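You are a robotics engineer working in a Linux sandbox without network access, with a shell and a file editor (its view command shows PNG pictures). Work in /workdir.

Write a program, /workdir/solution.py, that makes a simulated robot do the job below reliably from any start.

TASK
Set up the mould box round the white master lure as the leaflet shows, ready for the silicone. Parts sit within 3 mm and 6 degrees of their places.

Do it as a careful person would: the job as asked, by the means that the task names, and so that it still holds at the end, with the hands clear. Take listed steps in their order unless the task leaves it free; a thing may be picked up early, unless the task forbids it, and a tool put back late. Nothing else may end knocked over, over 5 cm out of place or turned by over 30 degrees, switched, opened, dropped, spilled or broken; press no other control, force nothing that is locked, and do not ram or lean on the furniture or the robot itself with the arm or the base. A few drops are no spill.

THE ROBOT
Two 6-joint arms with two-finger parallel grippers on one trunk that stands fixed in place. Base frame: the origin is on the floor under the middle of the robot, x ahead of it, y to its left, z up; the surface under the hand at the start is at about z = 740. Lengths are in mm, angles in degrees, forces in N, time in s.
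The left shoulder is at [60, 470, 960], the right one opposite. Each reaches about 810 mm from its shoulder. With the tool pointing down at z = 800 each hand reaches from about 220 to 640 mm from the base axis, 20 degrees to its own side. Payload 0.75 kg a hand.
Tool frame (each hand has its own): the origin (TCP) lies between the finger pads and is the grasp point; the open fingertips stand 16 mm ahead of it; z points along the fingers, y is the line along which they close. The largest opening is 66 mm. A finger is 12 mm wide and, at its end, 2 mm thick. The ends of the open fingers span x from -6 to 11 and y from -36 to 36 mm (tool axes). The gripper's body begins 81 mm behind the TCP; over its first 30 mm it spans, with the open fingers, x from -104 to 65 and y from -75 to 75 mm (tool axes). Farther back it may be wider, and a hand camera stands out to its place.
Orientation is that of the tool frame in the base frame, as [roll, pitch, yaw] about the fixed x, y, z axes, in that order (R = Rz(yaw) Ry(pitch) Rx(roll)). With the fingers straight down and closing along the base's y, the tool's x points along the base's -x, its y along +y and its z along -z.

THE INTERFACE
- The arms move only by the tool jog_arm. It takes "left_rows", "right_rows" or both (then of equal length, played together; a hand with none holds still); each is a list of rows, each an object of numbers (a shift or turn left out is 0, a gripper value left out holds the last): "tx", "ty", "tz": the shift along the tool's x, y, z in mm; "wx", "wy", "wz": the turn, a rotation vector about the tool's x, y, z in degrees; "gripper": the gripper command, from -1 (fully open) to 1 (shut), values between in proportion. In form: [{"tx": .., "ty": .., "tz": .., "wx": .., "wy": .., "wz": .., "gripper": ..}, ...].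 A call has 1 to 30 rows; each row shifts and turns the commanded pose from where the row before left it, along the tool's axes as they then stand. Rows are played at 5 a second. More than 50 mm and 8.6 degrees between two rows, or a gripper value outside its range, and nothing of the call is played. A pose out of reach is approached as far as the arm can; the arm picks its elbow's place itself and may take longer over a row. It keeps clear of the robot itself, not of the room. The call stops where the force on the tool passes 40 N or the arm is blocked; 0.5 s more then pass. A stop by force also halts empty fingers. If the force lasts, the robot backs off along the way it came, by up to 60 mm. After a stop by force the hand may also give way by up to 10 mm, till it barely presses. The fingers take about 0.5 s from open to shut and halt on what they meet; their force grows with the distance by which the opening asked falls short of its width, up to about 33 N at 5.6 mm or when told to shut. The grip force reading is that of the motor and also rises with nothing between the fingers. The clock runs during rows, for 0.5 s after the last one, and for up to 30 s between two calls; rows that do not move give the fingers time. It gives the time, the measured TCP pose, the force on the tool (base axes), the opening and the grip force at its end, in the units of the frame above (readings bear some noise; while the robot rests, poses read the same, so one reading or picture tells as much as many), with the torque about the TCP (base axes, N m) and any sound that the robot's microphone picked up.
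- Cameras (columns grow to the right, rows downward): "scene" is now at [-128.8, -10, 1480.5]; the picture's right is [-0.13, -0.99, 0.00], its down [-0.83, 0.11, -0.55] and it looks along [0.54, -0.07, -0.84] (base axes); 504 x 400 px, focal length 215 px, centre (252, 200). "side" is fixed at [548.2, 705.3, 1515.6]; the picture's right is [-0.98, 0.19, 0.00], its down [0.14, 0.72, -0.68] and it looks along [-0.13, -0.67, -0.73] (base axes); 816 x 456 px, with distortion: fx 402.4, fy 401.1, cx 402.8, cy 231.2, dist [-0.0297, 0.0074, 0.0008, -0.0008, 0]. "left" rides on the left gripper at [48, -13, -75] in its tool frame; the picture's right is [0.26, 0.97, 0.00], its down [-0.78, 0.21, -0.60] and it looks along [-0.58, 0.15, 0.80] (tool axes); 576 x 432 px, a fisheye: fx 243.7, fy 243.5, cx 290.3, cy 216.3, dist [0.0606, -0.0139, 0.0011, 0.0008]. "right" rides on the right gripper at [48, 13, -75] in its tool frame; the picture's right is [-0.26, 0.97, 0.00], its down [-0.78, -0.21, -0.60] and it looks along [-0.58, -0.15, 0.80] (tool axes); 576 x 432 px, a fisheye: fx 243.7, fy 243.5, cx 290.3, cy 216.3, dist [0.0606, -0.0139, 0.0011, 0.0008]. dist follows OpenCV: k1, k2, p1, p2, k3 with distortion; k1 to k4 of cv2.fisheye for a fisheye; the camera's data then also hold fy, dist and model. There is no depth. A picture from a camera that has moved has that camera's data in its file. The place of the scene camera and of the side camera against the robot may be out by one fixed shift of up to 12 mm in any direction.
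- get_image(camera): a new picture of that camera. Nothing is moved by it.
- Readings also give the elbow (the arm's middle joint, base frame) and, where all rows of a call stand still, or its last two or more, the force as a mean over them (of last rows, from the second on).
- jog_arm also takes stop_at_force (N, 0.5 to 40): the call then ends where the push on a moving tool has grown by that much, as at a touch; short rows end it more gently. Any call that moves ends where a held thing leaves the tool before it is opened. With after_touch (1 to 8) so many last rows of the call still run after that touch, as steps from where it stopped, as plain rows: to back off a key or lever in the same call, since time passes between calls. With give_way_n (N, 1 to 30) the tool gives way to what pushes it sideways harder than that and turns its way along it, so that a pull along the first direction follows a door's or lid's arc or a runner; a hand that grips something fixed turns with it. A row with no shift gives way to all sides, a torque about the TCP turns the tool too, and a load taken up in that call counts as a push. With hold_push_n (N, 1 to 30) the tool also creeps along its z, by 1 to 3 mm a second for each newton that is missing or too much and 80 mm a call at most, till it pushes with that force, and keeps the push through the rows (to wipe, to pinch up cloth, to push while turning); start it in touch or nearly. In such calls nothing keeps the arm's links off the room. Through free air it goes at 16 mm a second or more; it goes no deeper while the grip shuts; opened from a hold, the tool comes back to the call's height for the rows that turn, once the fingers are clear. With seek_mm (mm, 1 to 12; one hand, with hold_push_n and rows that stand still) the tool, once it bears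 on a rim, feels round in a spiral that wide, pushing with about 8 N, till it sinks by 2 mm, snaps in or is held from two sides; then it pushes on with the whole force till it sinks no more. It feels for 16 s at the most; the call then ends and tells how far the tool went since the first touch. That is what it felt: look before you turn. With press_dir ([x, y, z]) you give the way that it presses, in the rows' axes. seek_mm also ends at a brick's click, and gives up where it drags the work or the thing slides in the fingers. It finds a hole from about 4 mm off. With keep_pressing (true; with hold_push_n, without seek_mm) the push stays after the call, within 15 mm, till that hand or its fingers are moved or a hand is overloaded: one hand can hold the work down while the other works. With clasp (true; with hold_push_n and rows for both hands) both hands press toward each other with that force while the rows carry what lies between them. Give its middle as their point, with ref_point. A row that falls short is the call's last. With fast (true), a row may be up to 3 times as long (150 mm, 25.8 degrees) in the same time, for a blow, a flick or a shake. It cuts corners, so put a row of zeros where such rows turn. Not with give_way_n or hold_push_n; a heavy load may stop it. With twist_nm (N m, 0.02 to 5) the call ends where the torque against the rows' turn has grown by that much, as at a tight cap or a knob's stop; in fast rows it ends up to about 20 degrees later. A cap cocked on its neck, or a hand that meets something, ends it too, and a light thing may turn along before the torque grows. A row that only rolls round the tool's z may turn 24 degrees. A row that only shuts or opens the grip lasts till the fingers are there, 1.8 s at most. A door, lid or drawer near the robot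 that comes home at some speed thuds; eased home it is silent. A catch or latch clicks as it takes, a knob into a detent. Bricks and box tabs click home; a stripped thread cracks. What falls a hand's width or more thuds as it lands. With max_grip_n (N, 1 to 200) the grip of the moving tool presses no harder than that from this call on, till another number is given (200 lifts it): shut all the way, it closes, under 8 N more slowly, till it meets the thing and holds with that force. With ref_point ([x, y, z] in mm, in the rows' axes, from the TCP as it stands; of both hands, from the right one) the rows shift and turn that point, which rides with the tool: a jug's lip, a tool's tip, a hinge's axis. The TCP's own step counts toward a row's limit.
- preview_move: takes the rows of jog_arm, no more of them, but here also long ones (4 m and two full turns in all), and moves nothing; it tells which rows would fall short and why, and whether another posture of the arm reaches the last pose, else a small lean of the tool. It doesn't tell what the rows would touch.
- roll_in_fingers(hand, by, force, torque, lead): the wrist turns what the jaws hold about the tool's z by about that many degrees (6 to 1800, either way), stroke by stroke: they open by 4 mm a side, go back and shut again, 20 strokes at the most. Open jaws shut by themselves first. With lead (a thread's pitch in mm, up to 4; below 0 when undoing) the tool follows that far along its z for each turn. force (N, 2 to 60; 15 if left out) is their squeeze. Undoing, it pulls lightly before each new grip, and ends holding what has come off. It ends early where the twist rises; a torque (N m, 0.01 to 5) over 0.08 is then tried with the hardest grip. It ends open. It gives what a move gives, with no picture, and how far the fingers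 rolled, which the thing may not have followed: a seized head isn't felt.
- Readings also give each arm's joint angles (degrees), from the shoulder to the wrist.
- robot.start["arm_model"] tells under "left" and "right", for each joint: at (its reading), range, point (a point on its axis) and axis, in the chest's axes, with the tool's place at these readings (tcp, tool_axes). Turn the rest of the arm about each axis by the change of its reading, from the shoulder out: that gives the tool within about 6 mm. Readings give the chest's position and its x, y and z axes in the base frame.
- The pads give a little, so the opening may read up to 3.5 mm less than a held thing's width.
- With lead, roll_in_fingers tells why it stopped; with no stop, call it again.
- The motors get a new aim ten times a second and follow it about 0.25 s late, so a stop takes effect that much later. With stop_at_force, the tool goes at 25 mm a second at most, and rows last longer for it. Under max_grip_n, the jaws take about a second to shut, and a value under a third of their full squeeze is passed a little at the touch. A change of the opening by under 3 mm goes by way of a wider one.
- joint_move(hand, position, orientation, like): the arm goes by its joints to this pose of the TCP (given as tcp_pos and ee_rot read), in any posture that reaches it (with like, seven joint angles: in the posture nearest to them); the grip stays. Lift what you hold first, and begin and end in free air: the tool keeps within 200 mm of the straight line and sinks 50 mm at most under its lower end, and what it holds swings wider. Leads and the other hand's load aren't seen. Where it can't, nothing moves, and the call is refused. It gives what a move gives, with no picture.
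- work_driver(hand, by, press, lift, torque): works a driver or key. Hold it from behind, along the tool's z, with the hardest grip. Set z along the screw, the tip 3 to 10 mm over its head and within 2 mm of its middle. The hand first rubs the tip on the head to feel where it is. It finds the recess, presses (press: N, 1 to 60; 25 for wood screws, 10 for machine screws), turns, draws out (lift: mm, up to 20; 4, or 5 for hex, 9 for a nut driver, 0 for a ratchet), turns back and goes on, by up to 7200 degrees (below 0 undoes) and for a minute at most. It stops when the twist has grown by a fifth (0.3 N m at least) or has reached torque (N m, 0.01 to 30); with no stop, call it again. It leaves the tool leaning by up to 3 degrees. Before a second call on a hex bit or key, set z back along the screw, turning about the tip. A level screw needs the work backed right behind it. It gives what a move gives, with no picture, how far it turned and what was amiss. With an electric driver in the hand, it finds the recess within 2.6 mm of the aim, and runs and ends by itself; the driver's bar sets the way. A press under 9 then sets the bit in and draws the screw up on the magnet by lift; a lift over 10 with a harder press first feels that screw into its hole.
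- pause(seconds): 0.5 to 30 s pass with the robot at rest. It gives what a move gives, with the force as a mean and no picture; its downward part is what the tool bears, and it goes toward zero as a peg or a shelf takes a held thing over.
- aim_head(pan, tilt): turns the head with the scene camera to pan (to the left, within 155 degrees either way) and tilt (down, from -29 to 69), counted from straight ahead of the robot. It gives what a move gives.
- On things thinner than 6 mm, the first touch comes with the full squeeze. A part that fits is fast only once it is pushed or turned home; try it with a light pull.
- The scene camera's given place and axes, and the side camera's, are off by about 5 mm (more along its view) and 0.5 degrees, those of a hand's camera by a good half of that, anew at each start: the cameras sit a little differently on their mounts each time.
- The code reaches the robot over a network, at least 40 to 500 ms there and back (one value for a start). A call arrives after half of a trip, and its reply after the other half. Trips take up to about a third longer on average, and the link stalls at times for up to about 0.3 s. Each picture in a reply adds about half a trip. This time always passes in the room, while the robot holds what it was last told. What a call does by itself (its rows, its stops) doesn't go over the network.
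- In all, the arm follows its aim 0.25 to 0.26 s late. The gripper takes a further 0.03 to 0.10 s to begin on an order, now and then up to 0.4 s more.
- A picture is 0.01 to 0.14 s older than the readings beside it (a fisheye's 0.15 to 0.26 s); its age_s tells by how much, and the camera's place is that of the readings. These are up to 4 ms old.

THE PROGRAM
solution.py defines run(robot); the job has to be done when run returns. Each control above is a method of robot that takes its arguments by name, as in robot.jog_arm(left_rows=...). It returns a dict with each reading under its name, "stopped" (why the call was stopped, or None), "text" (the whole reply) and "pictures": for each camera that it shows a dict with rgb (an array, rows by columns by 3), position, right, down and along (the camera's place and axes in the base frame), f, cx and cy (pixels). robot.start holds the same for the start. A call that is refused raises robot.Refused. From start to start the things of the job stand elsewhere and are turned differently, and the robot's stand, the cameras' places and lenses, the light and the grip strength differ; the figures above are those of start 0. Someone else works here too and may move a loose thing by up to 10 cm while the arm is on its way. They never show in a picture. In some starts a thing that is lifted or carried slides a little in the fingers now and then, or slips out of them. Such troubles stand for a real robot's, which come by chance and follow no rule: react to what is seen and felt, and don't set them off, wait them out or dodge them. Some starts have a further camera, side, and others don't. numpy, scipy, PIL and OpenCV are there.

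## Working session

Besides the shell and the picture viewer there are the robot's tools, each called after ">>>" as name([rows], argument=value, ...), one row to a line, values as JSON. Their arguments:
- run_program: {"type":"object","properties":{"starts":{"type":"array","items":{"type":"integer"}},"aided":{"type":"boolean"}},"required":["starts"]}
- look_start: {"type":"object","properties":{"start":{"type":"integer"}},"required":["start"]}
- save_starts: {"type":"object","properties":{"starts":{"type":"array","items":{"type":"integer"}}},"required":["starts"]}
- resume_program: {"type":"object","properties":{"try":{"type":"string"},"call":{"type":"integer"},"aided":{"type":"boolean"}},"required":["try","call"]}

Start 0 reads:
clock: 0.0
left_tcp_pos: [275.6, 90.9, 1054.3]
left_ee_rot: [179.4, -0.3, 180.0]
left_wrist_force: [0.4, -0.6, 0.6]
left_torque: [0.01, -0.03, 0.02]
left_opening: 66.0
left_grasp_force: 0.0
left_joint angles: [60.4, 15.9, 0.0, 70.0, 0.0, 94.8, 60.3]
left_elbow: [129.0, 349.0, 1231.9]
right_tcp_pos: [358.5, -215.4, 1039.1]
right_ee_rot: [-179.8, -0.5, -179.8]
right_wrist_force: [-0.6, -0.8, 1.1]
right_torque: [0.01, 0.0, 0.03]
right_opening: 66.0
right_grasp_force: 0.0
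right_joint angles: [40.4, 6.7, 0.0, 85.6, 0.1, 88.2, 40.1]
right_elbow: [132.0, -409.0, 1250.9]
chest position: [0.1, -0.2, 960.1]
chest axes: [[1.0, 0.0004, 0.0], [-0.0004, 1.0, 0.0], [0.0, 0.0, 1.0]]
head pan, tilt: [-7.3, 56.7]
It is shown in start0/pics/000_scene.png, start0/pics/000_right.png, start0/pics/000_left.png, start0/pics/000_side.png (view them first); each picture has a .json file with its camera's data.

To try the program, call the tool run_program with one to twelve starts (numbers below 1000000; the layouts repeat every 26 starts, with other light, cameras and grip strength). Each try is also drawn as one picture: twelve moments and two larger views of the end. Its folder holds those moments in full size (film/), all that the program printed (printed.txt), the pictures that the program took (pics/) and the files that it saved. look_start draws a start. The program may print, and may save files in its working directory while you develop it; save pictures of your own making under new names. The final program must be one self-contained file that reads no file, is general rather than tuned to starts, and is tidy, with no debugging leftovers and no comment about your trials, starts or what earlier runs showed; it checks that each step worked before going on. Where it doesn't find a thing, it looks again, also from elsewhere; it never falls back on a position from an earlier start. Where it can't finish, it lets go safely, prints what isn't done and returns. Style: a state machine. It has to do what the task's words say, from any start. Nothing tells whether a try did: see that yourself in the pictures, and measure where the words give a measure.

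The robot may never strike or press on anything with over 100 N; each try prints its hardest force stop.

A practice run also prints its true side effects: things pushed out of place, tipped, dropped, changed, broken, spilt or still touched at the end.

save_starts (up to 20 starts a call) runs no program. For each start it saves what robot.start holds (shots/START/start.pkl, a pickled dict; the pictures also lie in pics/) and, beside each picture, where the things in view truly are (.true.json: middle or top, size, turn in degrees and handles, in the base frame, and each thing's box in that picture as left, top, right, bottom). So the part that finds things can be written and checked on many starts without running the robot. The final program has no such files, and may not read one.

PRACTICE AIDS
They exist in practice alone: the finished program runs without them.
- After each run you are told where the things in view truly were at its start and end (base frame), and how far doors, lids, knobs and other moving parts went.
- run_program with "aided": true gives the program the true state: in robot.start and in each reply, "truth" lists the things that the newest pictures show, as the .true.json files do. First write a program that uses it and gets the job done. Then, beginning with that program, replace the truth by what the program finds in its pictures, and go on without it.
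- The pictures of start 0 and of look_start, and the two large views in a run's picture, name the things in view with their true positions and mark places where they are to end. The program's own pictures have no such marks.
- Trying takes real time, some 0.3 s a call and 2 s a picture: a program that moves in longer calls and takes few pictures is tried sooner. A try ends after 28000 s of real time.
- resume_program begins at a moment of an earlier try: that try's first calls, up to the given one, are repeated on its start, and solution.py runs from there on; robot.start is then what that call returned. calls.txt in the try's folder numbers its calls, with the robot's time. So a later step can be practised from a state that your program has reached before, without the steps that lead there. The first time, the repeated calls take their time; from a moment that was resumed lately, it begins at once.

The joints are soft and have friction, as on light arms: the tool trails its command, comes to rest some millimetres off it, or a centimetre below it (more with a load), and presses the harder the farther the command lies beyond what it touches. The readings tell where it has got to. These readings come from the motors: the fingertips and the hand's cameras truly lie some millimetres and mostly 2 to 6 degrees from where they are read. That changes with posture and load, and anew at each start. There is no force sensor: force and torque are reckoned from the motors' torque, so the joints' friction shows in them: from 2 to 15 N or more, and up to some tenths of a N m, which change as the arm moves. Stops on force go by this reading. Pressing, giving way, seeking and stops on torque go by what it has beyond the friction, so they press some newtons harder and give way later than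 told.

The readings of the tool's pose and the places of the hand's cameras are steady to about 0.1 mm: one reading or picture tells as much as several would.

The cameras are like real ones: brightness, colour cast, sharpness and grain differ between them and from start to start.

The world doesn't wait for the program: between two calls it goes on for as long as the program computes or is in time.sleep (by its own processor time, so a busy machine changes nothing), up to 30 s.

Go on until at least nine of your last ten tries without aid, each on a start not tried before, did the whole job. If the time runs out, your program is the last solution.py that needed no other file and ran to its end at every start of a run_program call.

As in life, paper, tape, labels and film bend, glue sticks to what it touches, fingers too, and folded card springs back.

```bash
cd /workdir; ls -laR . | head -50; nproc; free -g; python3 -c "import numpy, scipy, cv2, PIL; print(numpy.__version__, scipy.__version__, cv2.__version__, PIL.__version__)"; python3 --version
```

```text
.:
total 16
drwxr-xr-x  4 agent agent 4096 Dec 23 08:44 .
drwxr-xr-x 22 root  root  4096 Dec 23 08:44 ..
drwxr-xr-x  2 agent agent 4096 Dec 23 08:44 pics
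drwxr-xr-x  3 agent agent 4096 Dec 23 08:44 start0

./pics:
total 8
drwxr-xr-x 2 agent agent 4096 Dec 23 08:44 .
drwxr-xr-x 4 agent agent 4096 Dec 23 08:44 ..

./start0:
total 12
drwxr-xr-x 3 agent agent 4096 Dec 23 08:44 .
drwxr-xr-x 4 agent agent 4096 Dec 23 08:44 ..
drwxr-xr-x 2 agent agent 4096 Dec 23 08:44 pics

./start0/pics:
total 1520
drwxr-xr-x 2 agent agent   4096 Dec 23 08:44 .
drwxr-xr-x 3 agent agent   4096 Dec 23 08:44 ..
-rw-r--r-- 1 agent agent    270 Jan  1  1970 000_left.json
-rw-r--r-- 1 agent agent 340428 Jan  1  1970 000_left.png
-rw-r--r-- 1 agent agent    274 Jan  1  1970 000_right.json
-rw-r--r-- 1 agent agent 398148 Jan  1  1970 000_right.png
-rw-r--r-- 1 agent agent    197 Jan  1  1970 000_scene.json
-rw-r--r-- 1 agent agent 321857 Jan  1  1970 000_scene.png
-rw-r--r-- 1 agent agent    274 Jan  1  1970 000_side.json
-rw-r--r-- 1 agent agent 460833 Jan  1  1970 000_side.png
2
               total        used        free      shared  buff/cache   available
Mem:               3           0           3           0           0           3
Swap:              0           0           0
2.3.5 1.16.1 4.12.0 12.3.0
Python 3.13.15
```

View /workdir/start0/pics/000_scene.png

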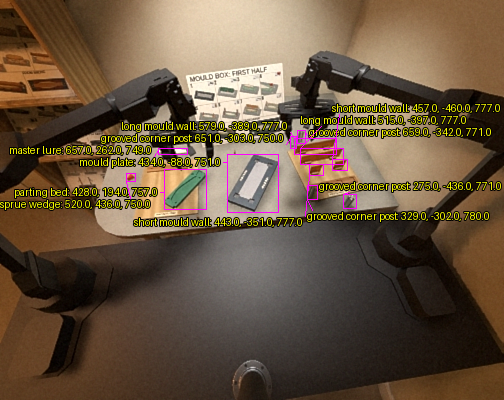

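View /workdir/start0/pics/000_right.png

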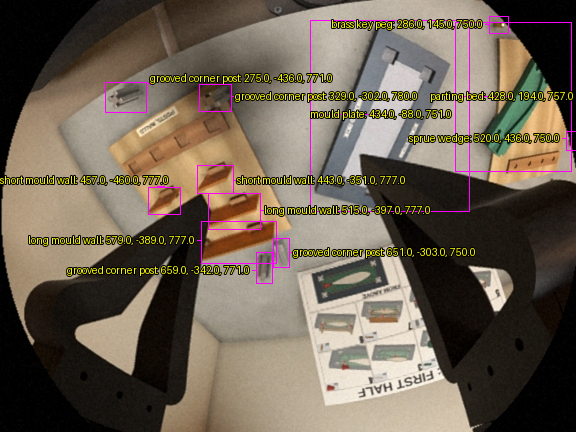

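View /workdir/start0/pics/000_left.png

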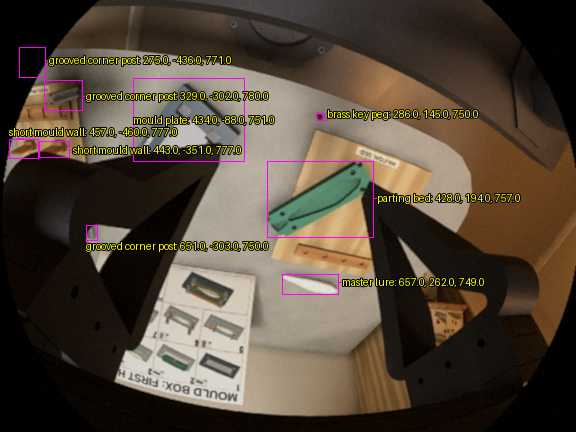

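View /workdir/start0/pics/000_side.png

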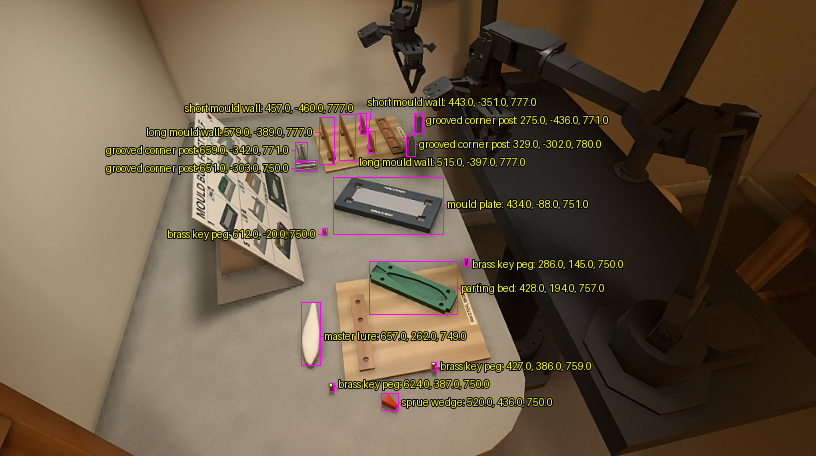

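>>> save_starts(starts=[0,1,2,3,4,5,6,7,8,9,10,11,12,13,14,15,16,17,18,19])

```text
shots/0: start.pkl, pics/000_scene.true.json, pics/000_right.true.json, pics/000_left.true.json, pics/000_side.true.json
shots/1: start.pkl, pics/000_scene.true.json, pics/000_right.true.json, pics/000_left.true.json, pics/000_side.true.json
shots/2: start.pkl, pics/000_scene.true.json, pics/000_right.true.json, pics/000_left.true.json, pics/000_side.true.json
shots/3: start.pkl, pics/000_scene.true.json, pics/000_right.true.json, pics/000_left.true.json, pics/000_side.true.json
shots/4: start.pkl, pics/000_scene.true.json, pics/000_right.true.json, pics/000_left.true.json, pics/000_side.true.json
shots/5: start.pkl, pics/000_scene.true.json, pics/000_right.true.json, pics/000_left.true.json, pics/000_side.true.json
shots/6: start.pkl, pics/000_scene.true.json, pics/000_right.true.json, pics/000_left.true.json, pics/000_side.true.json
shots/7: start.pkl, pics/000_scene.true.json, pics/000_right.true.json, pics/000_left.true.json, pics/000_side.true.json
shots/8: start.pkl, pics/000_scene.true.json, pics/000_right.true.json, pics/000_left.true.json, pics/000_side.true.json
shots/9: start.pkl, pics/000_scene.true.json, pics/000_right.true.json, pics/000_left.true.json, pics/000_side.true.json
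shots/10: start.pkl, pics/000_scene.true.json, pics/000_right.true.json, pics/000_left.true.json, pics/000_side.true.json
shots/11: start.pkl, pics/000_scene.true.json, pics/000_right.true.json, pics/000_left.true.json, pics/000_side.true.json
shots/12: start.pkl, pics/000_scene.true.json, pics/000_right.true.json, pics/000_left.true.json, pics/000_side.true.json
shots/13: start.pkl, pics/000_scene.true.json, pics/000_right.true.json, pics/000_left.true.json, pics/000_side.true.json
shots/14: start.pkl, pics/000_scene.true.json, pics/000_right.true.json, pics/000_left.true.json, pics/000_side.true.json
shots/15: start.pkl, pics/000_scene.true.json, pics/000_right.true.json, pics/000_left.true.json, pics/000_side.true.json
shots/16: start.pkl, pics/000_scene.true.json, pics/000_right.true.json, pics/000_left.true.json, pics/000_side.true.json
shots/17: start.pkl, pics/000_scene.true.json, pics/000_right.true.json, pics/000_left.true.json, pics/000_side.true.json
shots/18: start.pkl, pics/000_scene.true.json, pics/000_right.true.json, pics/000_left.true.json, pics/000_side.true.json
shots/19: start.pkl, pics/000_scene.true.json, pics/000_right.true.json, pics/000_left.true.json, pics/000_side.true.json
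```

```bash
cd /workdir; cat start0/pics/*.json
```

```text
{"position": [226.4, 77.4, 1128.0], "right": [-0.2544, 0.9671, 0.0099], "down": [0.7787, 0.1987, 0.5951], "along": [0.5735, 0.1591, -0.8036], "f": 243.7, "cx": 290.3, "cy": 216.3, "fy": 243.5, "dist": [0.0606, -0.0139, 0.0011, 0.0008], "model": "fisheye", "age_s": 0.17}{"position": [311.4, -202.1, 1114.0], "right": [0.2542, 0.9671, -0.0068], "down": [0.7807, -0.201, 0.5917], "along": [0.5709, -0.1556, -0.8061], "f": 243.7, "cx": 290.3, "cy": 216.3, "fy": 243.5, "dist": [0.0606, -0.0139, 0.0011, 0.0008], "model": "fisheye", "age_s": 0.225}{"position": [-128.8, -10.0, 1480.5], "right": [-0.1261, -0.992, 0.0], "down": [-0.8292, 0.1054, -0.5489], "along": [0.5445, -0.0692, -0.8359], "f": 215.0, "cx": 252.0, "cy": 200.0, "age_s": 0.045}{"position": [548.2, 705.3, 1515.6], "right": [-0.9816, 0.1909, 0.0], "down": [0.1401, 0.7202, -0.6795], "along": [-0.1297, -0.667, -0.7337], "f": 402.4, "cx": 402.8, "cy": 231.2, "fy": 401.1, "dist": [-0.0297, 0.0074, 0.0008, -0.0008, 0], "model": "radial", "age_s": 0.041}
```

>>> save_starts(starts=[20,21,22,23,24,25,26,27,28,29,30,31])

```text
shots/20: start.pkl, pics/000_scene.true.json, pics/000_right.true.json, pics/000_left.true.json, pics/000_side.true.json
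shots/21: start.pkl, pics/000_scene.true.json, pics/000_right.true.json, pics/000_left.true.json, pics/000_side.true.json
shots/22: start.pkl, pics/000_scene.true.json, pics/000_right.true.json, pics/000_left.true.json, pics/000_side.true.json
shots/23: start.pkl, pics/000_scene.true.json, pics/000_right.true.json, pics/000_left.true.json, pics/000_side.true.json
shots/24: start.pkl, pics/000_scene.true.json, pics/000_right.true.json, pics/000_left.true.json, pics/000_side.true.json
shots/25: start.pkl, pics/000_scene.true.json, pics/000_right.true.json, pics/000_left.true.json, pics/000_side.true.json
shots/26: start.pkl, pics/000_scene.true.json, pics/000_right.true.json, pics/000_left.true.json, pics/000_side.true.json
shots/27: start.pkl, pics/000_scene.true.json, pics/000_right.true.json, pics/000_left.true.json, pics/000_side.true.json
shots/28: start.pkl, pics/000_scene.true.json, pics/000_right.true.json, pics/000_left.true.json, pics/000_side.true.json
shots/29: start.pkl, pics/000_scene.true.json, pics/000_right.true.json, pics/000_left.true.json, pics/000_side.true.json
shots/30: start.pkl, pics/000_scene.true.json, pics/000_right.true.json, pics/000_left.true.json, pics/000_side.true.json
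shots/31: start.pkl, pics/000_scene.true.json, pics/000_right.true.json, pics/000_left.true.json, pics/000_side.true.json
```

```bash
cd /workdir; ls shots/0 shots/0/pics; cat shots/0/pics/000_side.true.json | python3 -m json.tool --compact | head -c 8000; echo; python3 -c "
import pickle
d=pickle.load(open('shots/0/start.pkl','rb'))
for k,v in d.items():
    if k=='pictures':
        for c,p in v.items(): print(c,{a:(b if a!='rgb' else b.shape) for a,b in p.items()})
    else: print(k,':',v)
"
```

```text
shots/0:
pics
start.pkl

shots/0/pics:
000_left.json
000_left.png
000_left.true.json
000_right.json
000_right.png
000_right.true.json
000_scene.json
000_scene.png
000_scene.true.json
000_side.json
000_side.png
000_side.true.json
{"time_s":0.0,"things":[{"name":"mould plate","centre":[434.0,-88.0,751.0],"size":[270.0,120.0,23.0],"yaw":149.0,"tilt":0,"foot_top_z":[740.0,763.0],"box":[333,177,443,234]},{"name":"parting bed","centre":[428.0,194.0,757.0],"size":[200.0,58.0,16.0],"yaw":-38.0,"tilt":0,"foot_top_z":[749.0,765.0],"box":[369,261,457,314]},{"name":"master lure","centre":[657.0,262.0,749.0],"size":[149.0,37.0,19.0],"yaw":-94.0,"tilt":2,"foot_top_z":[736.0,761.0],"box":[301,302,320,365]},{"name":"sprue wedge","centre":[520.0,436.0,750.0],"size":[28.0,20.0,19.0],"yaw":-47.0,"tilt":0,"foot_top_z":[740.0,759.0],"box":[381,393,398,410]},{"name":"brass key peg","centre":[624.0,387.0,750.0],"size":[9.0,9.0,21.0],"yaw":13.0,"tilt":0,"foot_top_z":[740.0,761.0],"box":[329,383,334,391]},{"name":"brass key peg","centre":[286.0,145.0,750.0],"size":[9.0,9.0,21.0],"yaw":-148.0,"tilt":0,"foot_top_z":[740.0,761.0],"box":[464,258,468,266]},{"name":"brass key peg","centre":[427.0,386.0,759.0],"size":[9.0,9.0,21.0],"yaw":-154.0,"tilt":0,"foot_top_z":[749.0,770.0],"box":[431,362,436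,370]},{"name":"brass key peg","centre":[612.0,-20.0,750.0],"size":[9.0,9.0,21.0],"yaw":73.0,"tilt":0,"foot_top_z":[740.0,761.0],"box":[322,228,327,235]},{"name":"grooved corner post","centre":[275.0,-436.0,771.0],"size":[20.0,20.0,62.0],"yaw":-167.0,"tilt":0,"foot_top_z":[740.0,802.0],"box":[414,113,422,133]},{"name":"grooved corner post","centre":[651.0,-303.0,750.0],"size":[20.0,20.0,62.0],"yaw":-153.0,"tilt":90,"foot_top_z":[740.0,760.0],"box":[295,160,317,171]},{"name":"grooved corner post","centre":[329.0,-302.0,780.0],"size":[20.0,20.0,62.0],"yaw":-87.0,"tilt":0,"foot_top_z":[749.0,811.0],"box":[406,135,415,156]},{"name":"grooved corner post","centre":[659.0,-342.0,771.0],"size":[20.0,20.0,62.0],"yaw":110.0,"tilt":0,"foot_top_z":[740.0,802.0],"box":[295,142,307,162]},{"name":"long mould wall","centre":[579.0,-389.0,777.0],"size":[194.0,5.0,50.0],"yaw":-83.0,"tilt":0,"foot_top_z":[752.0,802.0],"box":[319,117,334,164]},{"name":"long mould wall","centre":[515.0,-397.0,777.0],"size":[194.0,5.0,50.0],"yaw":-83.0,"tilt":0,"foot_top_z":[752.0,802.0],"box":[339,114,355,160]},{"name":"short mould wall","centre":[443.0,-351.0,777.0],"size":[52.0,5.0,50.0],"yaw":-83.0,"tilt":0,"foot_top_z":[752.0,802.0],"box":[368,131,375,153]},{"name":"short mould wall","centre":[457.0,-460.0,777.0],"size":[52.0,5.0,50.0],"yaw":-83.0,"tilt":0,"foot_top_z":[752.0,802.0],"box":[360,113,366,134]}]}

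stopped : None
text : clock: 0.0
left_tcp_pos: [275.6, 90.9, 1054.3]
left_ee_rot: [179.4, -0.3, 180.0]
left_wrist_force: [0.4, -0.6, 0.6]
left_torque: [0.01, -0.03, 0.02]
left_opening: 66.0
left_grasp_force: 0.0
left_joint angles: [60.4, 15.9, 0.0, 70.0, 0.0, 94.8, 60.3]
left_elbow: [129.0, 349.0, 1231.9]
right_tcp_pos: [358.5, -215.4, 1039.1]
right_ee_rot: [-179.8, -0.5, -179.8]
right_wrist_force: [-0.6, -0.8, 1.1]
right_torque: [0.01, 0.0, 0.03]
right_opening: 66.0
right_grasp_force: 0.0
right_joint angles: [40.4, 6.7, 0.0, 85.6, 0.1, 88.2, 40.1]
right_elbow: [132.0, -409.0, 1250.9]
chest position: [0.1, -0.2, 960.1]
chest axes: [[1.0, 0.0004, 0.0], [-0.0004, 1.0, 0.0], [0.0, 0.0, 1.0]]
head pan, tilt: [-7.3, 56.7]
clock : 0.0
left_tcp_pos : [275.6, 90.9, 1054.3]
left_ee_rot : [179.4, -0.3, 180.0]
left_wrist_force : [0.4, -0.6, 0.6]
left_torque : [0.01, -0.03, 0.02]
left_opening : 66.0
left_grasp_force : 0.0
left_joint angles : [60.4, 15.9, 0.0, 70.0, 0.0, 94.8, 60.3]
left_elbow : [129.0, 349.0, 1231.9]
right_tcp_pos : [358.5, -215.4, 1039.1]
right_ee_rot : [-179.8, -0.5, -179.8]
right_wrist_force : [-0.6, -0.8, 1.1]
right_torque : [0.01, 0.0, 0.03]
right_opening : 66.0
right_grasp_force : 0.0
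right_joint angles : [40.4, 6.7, 0.0, 85.6, 0.1, 88.2, 40.1]
right_elbow : [132.0, -409.0, 1250.9]
chest position : [0.1, -0.2, 960.1]
chest axes : [[1.0, 0.0004, 0.0], [-0.0004, 1.0, 0.0], [0.0, 0.0, 1.0]]
head pan, tilt : [-7.3, 56.7]
scene {'position': array([-128.8,  -10. , 1480.5]), 'right': array([-0.1261, -0.992 ,  0.    ]), 'down': array([-0.8292,  0.1054, -0.5489]), 'along': array([ 0.5445, -0.0692, -0.8359]), 'f': 215.0, 'cx': 252.0, 'cy': 200.0, 'age_s': 0.045, 'rgb': (400, 504, 3)}
right {'position': array([ 311.4, -202.1, 1114. ]), 'right': array([ 0.2542,  0.9671, -0.0068]), 'down': array([ 0.7807, -0.201 ,  0.5917]), 'along': array([ 0.5709, -0.1556, -0.8061]), 'f': 243.7, 'cx': 290.3, 'cy': 216.3, 'fy': 243.5, 'dist': array([ 0.0606, -0.0139,  0.0011,  0.0008]), 'model': 'fisheye', 'age_s': 0.225, 'rgb': (432, 576, 3)}
left {'position': array([ 226.4,   77.4, 1128. ]), 'right': array([-0.2544,  0.9671,  0.0099]), 'down': array([0.7787, 0.1987, 0.5951]), 'along': array([ 0.5735,  0.1591, -0.8036]), 'f': 243.7, 'cx': 290.3, 'cy': 216.3, 'fy': 243.5, 'dist': array([ 0.0606, -0.0139,  0.0011,  0.0008]), 'model': 'fisheye', 'age_s': 0.17, 'rgb': (432, 576, 3)}
side {'position': array([ 548.2,  705.3, 1515.6]), 'right': array([-0.9816,  0.1909,  0.    ]), 'down': array([ 0.1401,  0.7202, -0.6795]), 'along': array([-0.1297, -0.667 , -0.7337]), 'f': 402.4, 'cx': 402.8, 'cy': 231.2, 'fy': 401.1, 'dist': array([-0.0297,  0.0074,  0.0008, -0.0008,  0.    ]), 'model': 'radial', 'age_s': 0.041, 'rgb': (456, 816, 3)}
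arm_model : {'left': {'at': [60.39, 15.88, 0.0, 69.97, 0.01, 94.81, 60.28], 'range': [[-175.0, 175.0], [-104.0, 70.0], [0.0, 0.0], [2.0, 178.0], [-175.0, 175.0], [-105.0, 126.0], [-175.0, 175.0]], 'point': [[60.0, 470.0, -48.0], [60.0, 470.0, 0.0], [60.0, 470.0, 0.0], [128.9, 348.8, 272.3], [227.4, 175.4, 286.7], [276.7, 88.7, 294.0], [276.1, 89.8, 189.2]], 'axis': [[0.0, 0.0, -1.0], [0.8694, 0.4941, 0.0], [0.0, 0.0, 0.0], [0.8694, 0.4941, 0.0], [-0.4928, 0.8671, -0.0723], [0.8694, 0.4941, -0.0002], [0.0059, -0.0099, 0.9999]], 'slides': [False, False, False, False, False, False, False], 'tcp': [275.6, 90.7, 94.2], 'tool_axes': [[-1.0, 0.001, 0.0051], [0.001, 1.0, 0.0099], [-0.0051, 0.0099, -0.9999]]}, 'right': {'at': [40.36, 6.71, 0.0, 85.64, 0.15, 88.19, 40.14], 'range': [[-175.0, 175.0], [-104.0, 70.0], [0.0, 0.0], [2.0, 178.0], [-175.0, 175.0], [-105.0, 126.0], [-175.0, 175.0]], 'point': [[60.0, -470.0, -48.1], [60.0, -470.0, 0.0], [60.0, -470.0, 0.0], [131.8, -409.0, 291.0], [284.0, -279.6, 282.8], [360.2, -214.9, 278.7], [359.3, -215.3, 174.0]], 'axis': [[0.0, 0.0, 1.0], [-0.6476, 0.762, 0.0], [0.0, 0.0, 0.0], [-0.6476, 0.762, 0.0], [0.7614, 0.647, -0.0409], [-0.6475, 0.7621, 0.0026], [-0.0088, -0.0041, -1.0]], 'slides': [False, False, False, False, False, False, False], 'tcp': [358.5, -215.7, 79.0], 'tool_axes': [[-1.0, -0.0029, 0.008], [-0.003, 1.0, -0.004], [-0.008, -0.0041, -1.0]]}}
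```

```bash
cd /workdir; mkdir -p tmp; cat > tmp/up.py <<'E'
import sys
from PIL import Image
f=sys.argv[1]; s=float(sys.argv[2]); im=Image.open(f).convert('RGB')
if len(sys.argv)>4:
    b=[int(x) for x in sys.argv[4:8]]; im=im.crop(b)
im=im.resize((int(im.width*s),int(im.height*s)),Image.LANCZOS)
if len(sys.argv)>8: im=im.rotate(float(sys.argv[8]),expand=True)
im.save(sys.argv[3])
E
python3 tmp/up.py shots/0/pics/000_side.png 3 tmp/a.png 170 90 540 430
python3 tmp/up.py shots/0/pics/000_right.png 2.5 tmp/b.png
python3 tmp/up.py shots/0/pics/000_left.png 2.5 tmp/c.png
python3 tmp/up.py shots/0/pics/000_scene.png 4 tmp/d.png 80 40 400 250
```

```text
(no output)
```

View /workdir/tmp/a.png

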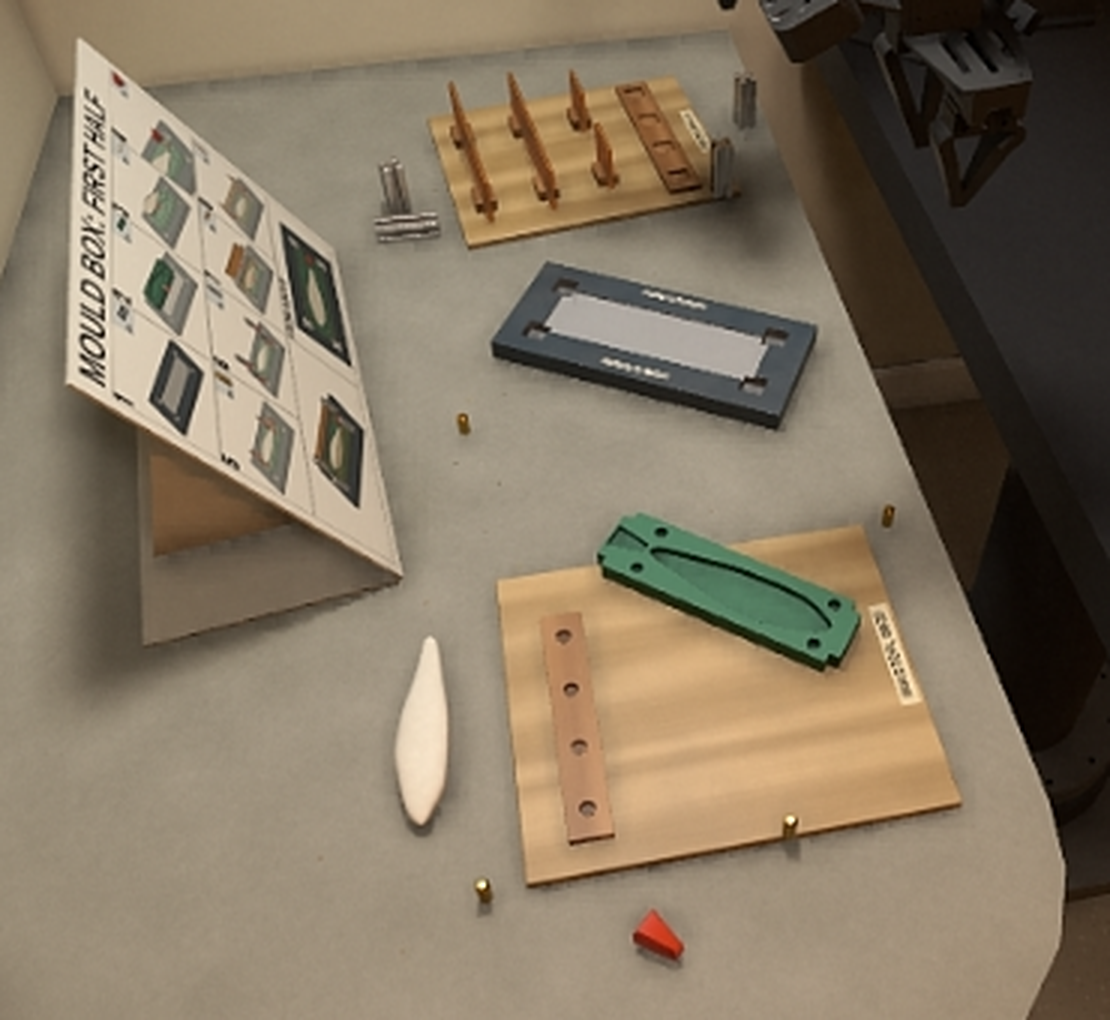

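View /workdir/tmp/b.png

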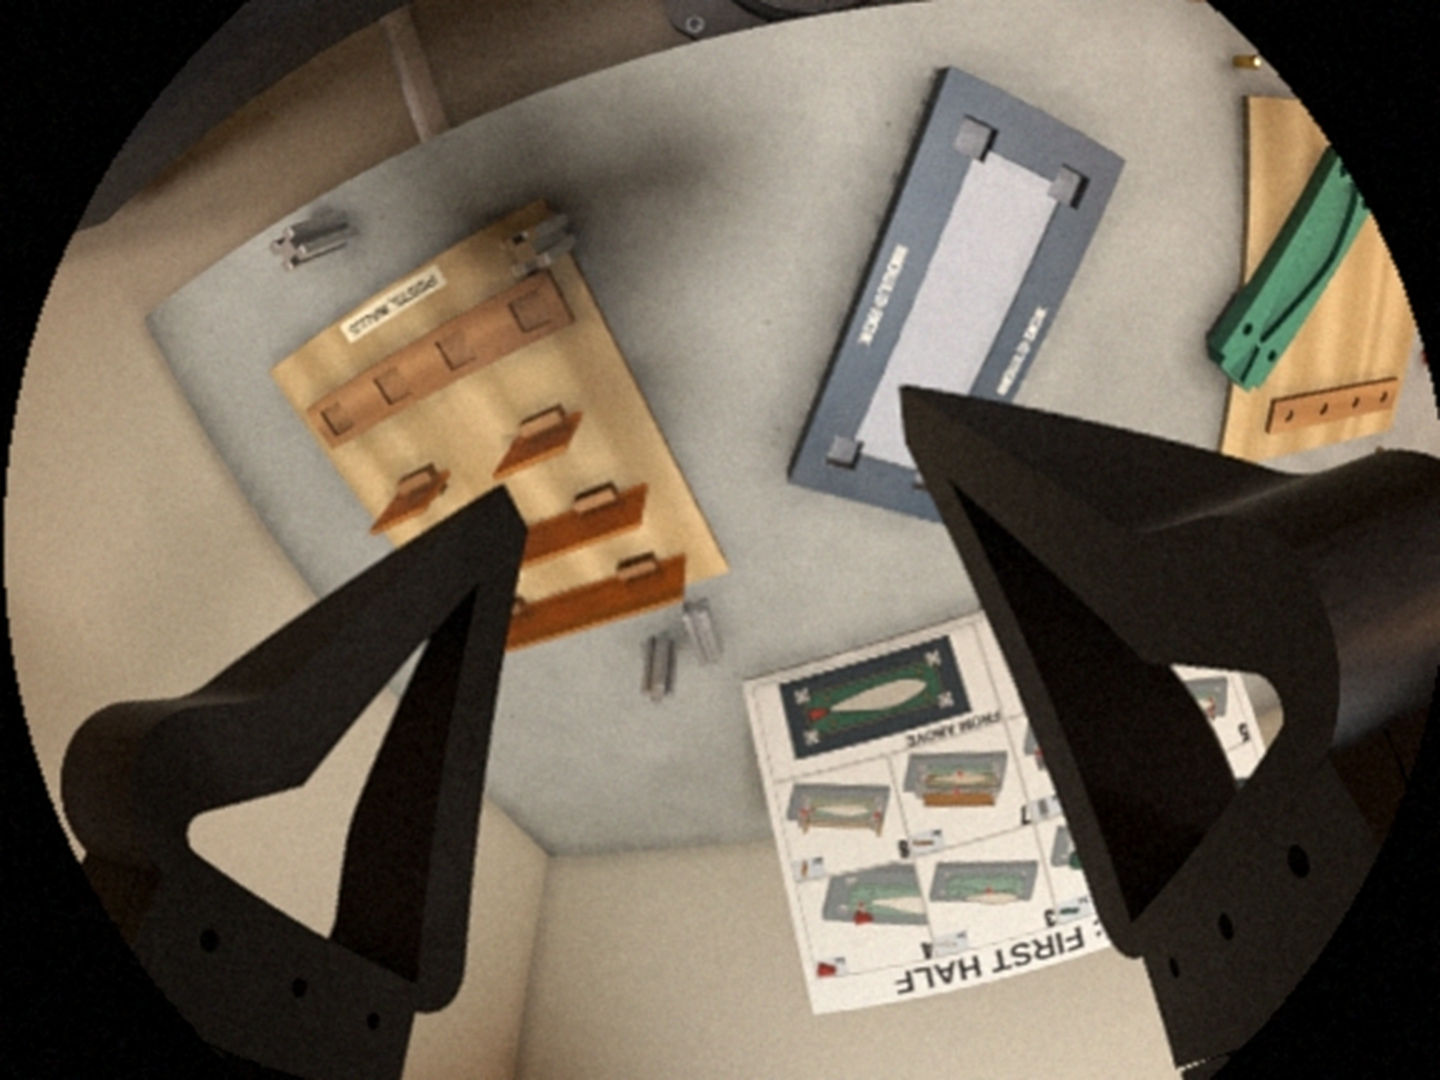

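View /workdir/tmp/d.png

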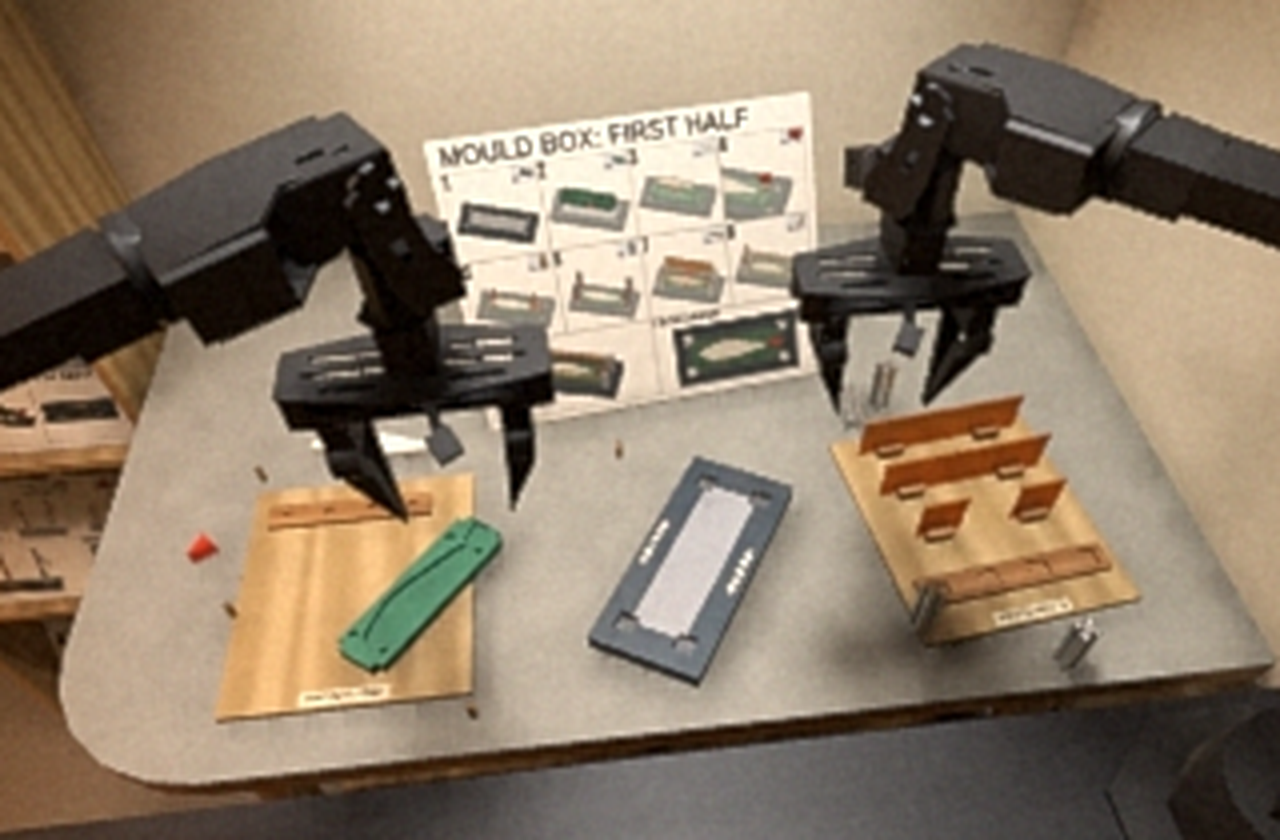

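```bash
cd /workdir; cat > tmp/lay.py <<'E'
import json,glob,pickle,numpy as np
for s in range(32):
    T={}
    for c in ['side','scene','left','right']:
        try: j=json.load(open(f'shots/{s}/pics/000_{c}.true.json'))
        except: continue
        for t in j['things']:
            T[(t['name'],tuple(t['centre']))]=t
    d=pickle.load(open(f'shots/{s}/start.pkl','rb'))
    print('==',s,len(T),list(d['pictures'].keys()),d['left_tcp_pos'],d['right_tcp_pos'],d['head pan, tilt'],d['chest position'])
    o={}
    for k,t in sorted(T.items()):
        o.setdefault(t['name'],[]).append('%d,%d,%d/%d/t%d'%(*t['centre'],t['yaw'],t['tilt']))
    for k,v in o.items():
        sz=[t['size'] for t in T.values() if t['name']==k][0]
        print('   ',k,[int(x) for x in sz],' '.join(v))
E
python3 tmp/lay.py | head -150
```

```text
== 0 16 ['scene', 'right', 'left', 'side'] [275.6, 90.9, 1054.3] [358.5, -215.4, 1039.1] [-7.3, 56.7] [0.1, -0.2, 960.1]
    brass key peg [9, 9, 21] 286,145,750/-148/t0 427,386,759/-154/t0 612,-20,750/73/t0 624,387,750/13/t0
    grooved corner post [20, 20, 62] 275,-436,771/-167/t0 329,-302,780/-87/t0 651,-303,750/-153/t90 659,-342,771/110/t0
    long mould wall [194, 5, 50] 515,-397,777/-83/t0 579,-389,777/-83/t0
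    master lure [149, 37, 19] 657,262,749/-94/t2
    mould plate [270, 120, 23] 434,-88,751/149/t0
    parting bed [200, 58, 16] 428,194,757/-38/t0
    short mould wall [52, 5, 50] 443,-351,777/-83/t0 457,-460,777/-83/t0
    sprue wedge [28, 20, 19] 520,436,750/-47/t0
== 1 16 ['scene', 'right', 'left', 'side'] [353.5, 6.3, 957.1] [418.6, -318.4, 1037.9] [1.2, 52.2] [-0.1, 0.1, 959.9]
    brass key peg [9, 9, 21] 368,354,759/-96/t0 457,298,759/-75/t0 530,133,759/0/t0 628,366,750/6/t0
    grooved corner post [20, 20, 62] 386,-252,753/180/t90 459,-323,780/-26/t0 498,-565,750/178/t90 633,-216,771/-31/t0
    long mould wall [194, 5, 50] 553,-413,777/-90/t0 618,-413,777/-90/t0
    master lure [149, 37, 19] 718,251,749/121/t2
    mould plate [270, 120, 23] 462,-120,751/92/t0
    parting bed [200, 58, 16] 401,276,757/-100/t0
    short mould wall [52, 5, 50] 488,-468,777/-90/t0 488,-358,777/-90/t0
    sprue wedge [28, 20, 19] 449,51,750/-168/t0
== 2 16 ['scene', 'right', 'left', 'side'] [350.9, 47.5, 1012.3] [366.3, -263.4, 1018.1] [-6.7, 43.0] [-0.1, -0.0, 960.1]
    brass key peg [9, 9, 21] 490,175,759/-31/t0 518,100,750/-151/t0 607,160,750/-13/t0 611,255,750/-169/t0
    grooved corner post [20, 20, 62] 467,-534,750/0/t90 578,-191,771/84/t0 610,-154,771/-176/t0 659,-424,750/81/t90
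    long mould wall [194, 5, 50] 524,-362,777/-92/t0 589,-364,777/-92/t0
    master lure [149, 37, 19] 687,402,749/-29/t2
    mould plate [270, 120, 23] 412,-71,751/124/t0
    parting bed [200, 58, 16] 368,267,757/-90/t0
    short mould wall [52, 5, 50] 458,-415,777/-92/t0 461,-305,777/-92/t0
    sprue wedge [28, 20, 19] 289,254,750/-118/t0
== 3 16 ['scene', 'right', 'left', 'side'] [278.4, 83.1, 1073.6] [366.8, -199.6, 1019.4] [8.5, 52.3] [-0.0, 0.0, 960.1]
    brass key peg [9, 9, 21] 265,139,750/141/t0 315,378,759/106/t0 324,112,750/-67/t0 643,238,750/-102/t0
    grooved corner post [20, 20, 62] 281,-210,771/151/t0 335,-70,771/155/t0 432,-211,750/-10/t90 642,-354,750/88/t90
    long mould wall [194, 5, 50] 515,-366,777/-91/t0 580,-367,777/-91/t0
    master lure [149, 37, 19] 631,392,749/72/t2
    mould plate [270, 120, 23] 483,-45,751/72/t0
    parting bed [200, 58, 16] 464,433,755/-152/t6
    short mould wall [52, 5, 50] 449,-420,777/-91/t0 451,-310,777/-91/t0
    sprue wedge [28, 20, 19] 529,187,759/2/t0
== 4 16 ['scene', 'right', 'left', 'side'] [282.8, 65.2, 1086.7] [349.5, -277.9, 1066.6] [-3.1, 40.5] [-0.2, 0.2, 959.9]
    brass key peg [9, 9, 21] 611,-119,750/101/t0 627,275,759/-128/t0 648,39,750/174/t0 707,235,750/104/t0
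    grooved corner post [20, 20, 62] 352,-142,771/118/t0 420,-241,750/11/t90 594,-491,780/-71/t0 614,-210,771/88/t0
    long mould wall [194, 5, 50] 559,-398,777/-86/t0 624,-393,777/-86/t0
    master lure [149, 37, 19] 511,365,752/-42/t12
    mould plate [270, 120, 23] 496,-111,751/-90/t0
    parting bed [200, 58, 16] 405,159,757/108/t0
    short mould wall [52, 5, 50] 490,-348,777/-86/t0 499,-458,777/-86/t0
    sprue wedge [28, 20, 19] 730,339,750/156/t0
== 5 16 ['scene', 'right', 'left', 'side'] [353.4, 22.6, 993.2] [371.0, -376.4, 1059.8] [-0.2, 46.9] [-0.0, -0.2, 960.0]
    brass key peg [9, 9, 21] 574,309,759/148/t0 574,358,759/-169/t0 610,95,750/105/t0 610,143,750/157/t0
    grooved corner post [20, 20, 62] 428,-520,771/-174/t0 496,-449,780/-53/t0 515,-124,771/73/t0 625,-196,771/-68/t0
    long mould wall [194, 5, 50] 532,-360,777/-90/t0 597,-361,777/-90/t0
    master lure [149, 37, 19] 513,129,753/113/t8
    mould plate [270, 120, 23] 346,-80,751/-95/t0
    parting bed [200, 58, 16] 366,312,757/82/t0
    short mould wall [52, 5, 50] 467,-415,777/-90/t0 467,-305,777/-90/t0
    sprue wedge [28, 20, 19] 459,-92,750/119/t0
== 6 16 ['scene', 'right', 'left', 'side'] [349.7, 54.7, 996.9] [360.5, -391.6, 1036.0] [-4.7, 50.0] [-0.1, 0.1, 959.9]
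    brass key peg [9, 9, 21] 327,-27,750/34/t0 375,49,750/45/t0 425,280,759/-102/t0 625,29,750/-83/t0
    grooved corner post [20, 20, 62] 294,-260,771/1/t0 375,-217,771/158/t0 385,-568,771/66/t0 432,-578,771/131/t0
    long mould wall [194, 5, 50] 503,-413,777/-90/t0 568,-413,777/-90/t0
    master lure [149, 37, 19] 465,251,758/-94/t2
    mould plate [270, 120, 23] 505,-82,751/-101/t0
    parting bed [200, 58, 16] 340,263,757/76/t0
    short mould wall [52, 5, 50] 438,-468,777/-90/t0 438,-358,777/-90/t0
    sprue wedge [28, 20, 19] 372,-37,750/-97/t0
== 7 16 ['scene', 'right', 'left', 'side'] [289.8, 13.5, 1043.7] [344.4, -237.2, 1044.1] [5.3, 51.8] [-0.2, 0.1, 960.1]
    brass key peg [9, 9, 21] 300,204,759/-123/t0 416,376,759/149/t0 483,326,759/-55/t0 576,245,759/77/t0
    grooved corner post [20, 20, 62] 282,-328,771/-136/t0 314,-281,780/-71/t0 316,-217,771/64/t0 578,-196,771/-13/t0
    long mould wall [194, 5, 50] 506,-371,777/-91/t0 571,-373,777/-91/t0
    master lure [149, 37, 19] 297,82,750/-87/t5
    mould plate [270, 120, 23] 490,-22,751/-92/t0
    parting bed [200, 58, 16] 411,245,757/76/t0
    short mould wall [52, 5, 50] 440,-424,777/-91/t0 443,-314,777/-91/t0
    sprue wedge [28, 20, 19] 314,-29,750/-96/t0
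== 8 16 ['scene', 'right', 'left', 'side'] [344.1, 84.4, 1036.0] [414.1, -313.9, 1061.0] [-2.3, 57.1] [0.0, -0.0, 959.8]
    brass key peg [9, 9, 21] 355,383,759/45/t0 380,120,750/-20/t0 457,128,750/101/t0 487,225,759/-155/t0
    grooved corner post [20, 20, 62] 408,-464,780/95/t0 481,-522,750/4/t90 575,-226,771/154/t0 599,-56,771/148/t0
    long mould wall [194, 5, 50] 503,-363,777/-90/t0 568,-363,777/-90/t0
    master lure [149, 37, 19] 430,307,758/-88/t2
    mould plate [270, 120, 23] 472,-35,751/-93/t0
    parting bed [200, 58, 16] 331,-25,748/75/t0
    short mould wall [52, 5, 50] 438,-418,777/-90/t0 438,-308,777/-90/t0
    sprue wedge [28, 20, 19] 374,174,759/-77/t0
== 9 16 ['scene', 'right', 'left', 'side'] [280.0, 76.0, 1077.8] [397.1, -210.8, 1010.7] [-4.0, 61.1] [-0.2, -0.1, 960.0]
    brass key peg [9, 9, 21] 576,216,759/157/t0 612,359,750/-153/t0 629,237,750/-154/t0 645,360,750/-172/t0
    grooved corner post [20, 20, 62] 267,-79,771/154/t0 291,-199,771/105/t0 310,-520,771/51/t0 672,-307,750/147/t90
    long mould wall [194, 5, 50] 531,-335,777/-94/t0 596,-340,777/-94/t0
    master lure [149, 37, 19] 462,288,758/-91/t2
    mould plate [270, 120, 23] 457,-42,751/-30/t0
    parting bed [200, 58, 16] 360,293,757/-104/t0
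    short mould wall [52, 5, 50] 463,-386,777/-94/t0 470,-276,777/-94/t0
    sprue wedge [28, 20, 19] 698,440,750/-160/t0
== 10 16 ['scene', 'right', 'left', 'side'] [351.6, 46.0, 1019.1] [361.3, -257.8, 1087.3] [-6.1, 62.7] [0.0, -0.3, 960.1]
    brass key peg [9, 9, 21] 466,141,750/27/t0 493,20,750/-142/t0 580,138,750/100/t0 591,338,759/-132/t0
    grooved corner post [20, 20, 62] 264,-452,750/141/t90 313,-216,771/-134/t0 401,-478,780/47/t0 467,-405,780/97/t0
    long mould wall [194, 5, 50] 503,-363,777/-90/t0 568,-363,777/-90/t0
    master lure [149, 37, 19] 700,290,749/27/t2
    mould plate [270, 120, 23] 481,-106,751/-3/t0
    parting bed [200, 58, 16] 340,107,754/-43/t4
    short mould wall [52, 5, 50] 438,-418,777/-90/t0 438,-308,777/-90/t0
    sprue wedge [28, 20, 19] 486,336,759/96/t0
== 11 16 ['scene', 'right', 'left', 'side'] [350.2, 47.4, 956.7] [382.6, -272.7, 1008.5] [2.7, 43.3] [-0.1, 0.2, 960.1]
    brass key peg [9, 9, 21] 307,99,750/31/t0 377,43,750/135/t0 558,404,744/-1/t90 583,155,759/-88/t0
    grooved corner post [20, 20, 62] 353,-171,771/153/t0 359,-124,771/10/t0 546,-456,780/-170/t0 654,-444,750/-11/t90
    long mould wall [194, 5, 50] 503,-401,777/-82/t0 568,-392,777/-82/t0
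    master lure [149, 37, 19] 468,307,758/-91/t2
    mould plate [270, 120, 23] 514,-61,751/-95/t0
    parting bed [200, 58, 16] 665,291,753/55/t4
    short mould wall [52, 5, 50] 431,-356,777/-82/t0 447,-465,777/-82/t0
    sprue wedge [28, 20, 19] 357,102,750/138/t0
== 12 16 ['scene', 'right', 'left', 'side'] [351.1, 41.3, 957.2] [401.9, -293.5, 1002.3] [2.5, 62.4] [0.1, -0.1, 960.0]
    brass key peg [9, 9, 21] 314,163,759/125/t0 318,289,759/14/t0 562,154,759/21/t0 576,386,759/-112/t0
    grooved corner post [20, 20, 62] 269,-104,771/118/t0 342,-147,771/-123/t0 384,-450,780/153/t0 621,-253,771/40/t0
    long mould wall [194, 5, 50] 504,-374,777/-99/t0 568,-384,777/-99/t0
    master lure [149, 37, 19] 738,354,749/-59/t2
    mould plate [270, 120, 23] 474,8,751/-27/t0
    parting bed [200, 58, 16] 400,370,757/-173/t0
    short mould wall [52, 5, 50] 431,-418,777/-99/t0 448,-309,777/-99/t0
    sprue wedge [28, 20, 19] 374,158,759/139/t0
== 13 16 ['scene', 'right', 'left', 'side'] [350.1, 54.1, 1013.5] [368.5, -314.5, 1007.4] [-7.5, 63.3] [-0.0, -0.1, 960.1]
    brass key peg [9, 9, 21] 346,157,759/-115/t0 450,285,759/167/t0 607,-124,750/101/t0 626,-35,750/30/t0
    grooved corner post [20, 20, 62] 269,-419,771/-74/t0 340,-456,780/-134/t0 440,-515,771/-117/t0 628,-183,750/-40/t90
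    long mould wall [194, 5, 50] 512,-354,777/-89/t0 577,-352,777/-89/t0
    master lure [149, 37, 19] 729,350,749/50/t2
    mould plate [270, 120, 23] 470,-71,751/-81/t0
    parting bed [200, 58, 16] 315,-90,748/101/t0
    short mould wall [52, 5, 50] 446,-300,777/-89/t0 448,-410,777/-89/t0
    sprue wedge [28, 20, 19] 500,163,759/-88/t0
== 14 16 ['scene', 'right', 'left', 'side'] [344.1, 83.2, 996.0] [417.3, -383.3, 1037.5] [-13.3, 52.6] [0.1, 0.2, 960.0]
    brass key peg [9, 9, 21] 439,370,759/-55/t0 441,220,759/126/t0 443,157,759/-63/t0 654,232,750/-147/t0
    grooved corner post [20, 20, 62] 316,-275,771/156/t0 405,-521,780/-148/t0 651,-187,771/-116/t0 708,-395,750/56/t90
    long mould wall [194, 5, 50] 570,-381,777/-83/t0 634,-373,777/-83/t0
    master lure [149, 37, 19] 512,307,758/-91/t2
    mould plate [270, 120, 23] 485,-75,751/-58/t0
    parting bed [200, 58, 16] 352,280,756/89/t17
    short mould wall [52, 5, 50] 499,-334,777/-83/t0 512,-443,777/-83/t0
    sprue wedge [28, 20, 19] 672,291,750/100/t0
== 15 16 ['scene', 'right', 'left', 'side'] [351.7, 40.1, 1004.2] [450.4, -325.4, 1004.9] [-4.0, 54.3] [-0.0, -0.1, 959.9]
    brass key peg [9, 9, 21] 434,172,759/154/t0 613,404,750/171/t0 615,134,750/151/t0 663,247,750/13/t0
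    grooved corner post [20, 20, 62] 288,-176,771/-76/t0 312,-313,771/-131/t0 362,-117,771/-180/t0 555,-385,780/50/t0
    long mould wall [194, 5, 50] 523,-388,777/-89/t0 588,-386,777/-89/t0
    master lure [149, 37, 19] 511,431,750/-134/t1
    mould plate [270, 120, 23] 469,-62,751/93/t0
    parting bed [200, 58, 16] 340,304,757/-84/t0
    short mould wall [52, 5, 50] 456,-334,777/-89/t0 459,-444,777/-89/t0
    sprue wedge [28, 20, 19] 448,106,750/164/t0
== 16 16 ['scene', 'right', 'left', 'side'] [279.2, 79.3, 1077.4] [312.8, -166.2, 1066.5] [-2.2, 53.8] [0.1, 0.1, 960.0]
    brass key peg [9, 9, 21] 299,65,750/-104/t0 424,406,744/-170/t90 550,68,750/79/t0 567,399,759/-105/t0
    grooved corner post [20, 20, 62] 272,-67,771/-138/t0 325,-173,771/-15/t0 431,-287,780/-46/t0 688,-435,750/-117/t90
    long mould wall [194, 5, 50] 534,-389,777/-89/t0 599,-387,777/-89/t0
    master lure [149, 37, 19] 349,40,749/-82/t2
    mould plate [270, 120, 23] 467,-28,751/-90/t0
```

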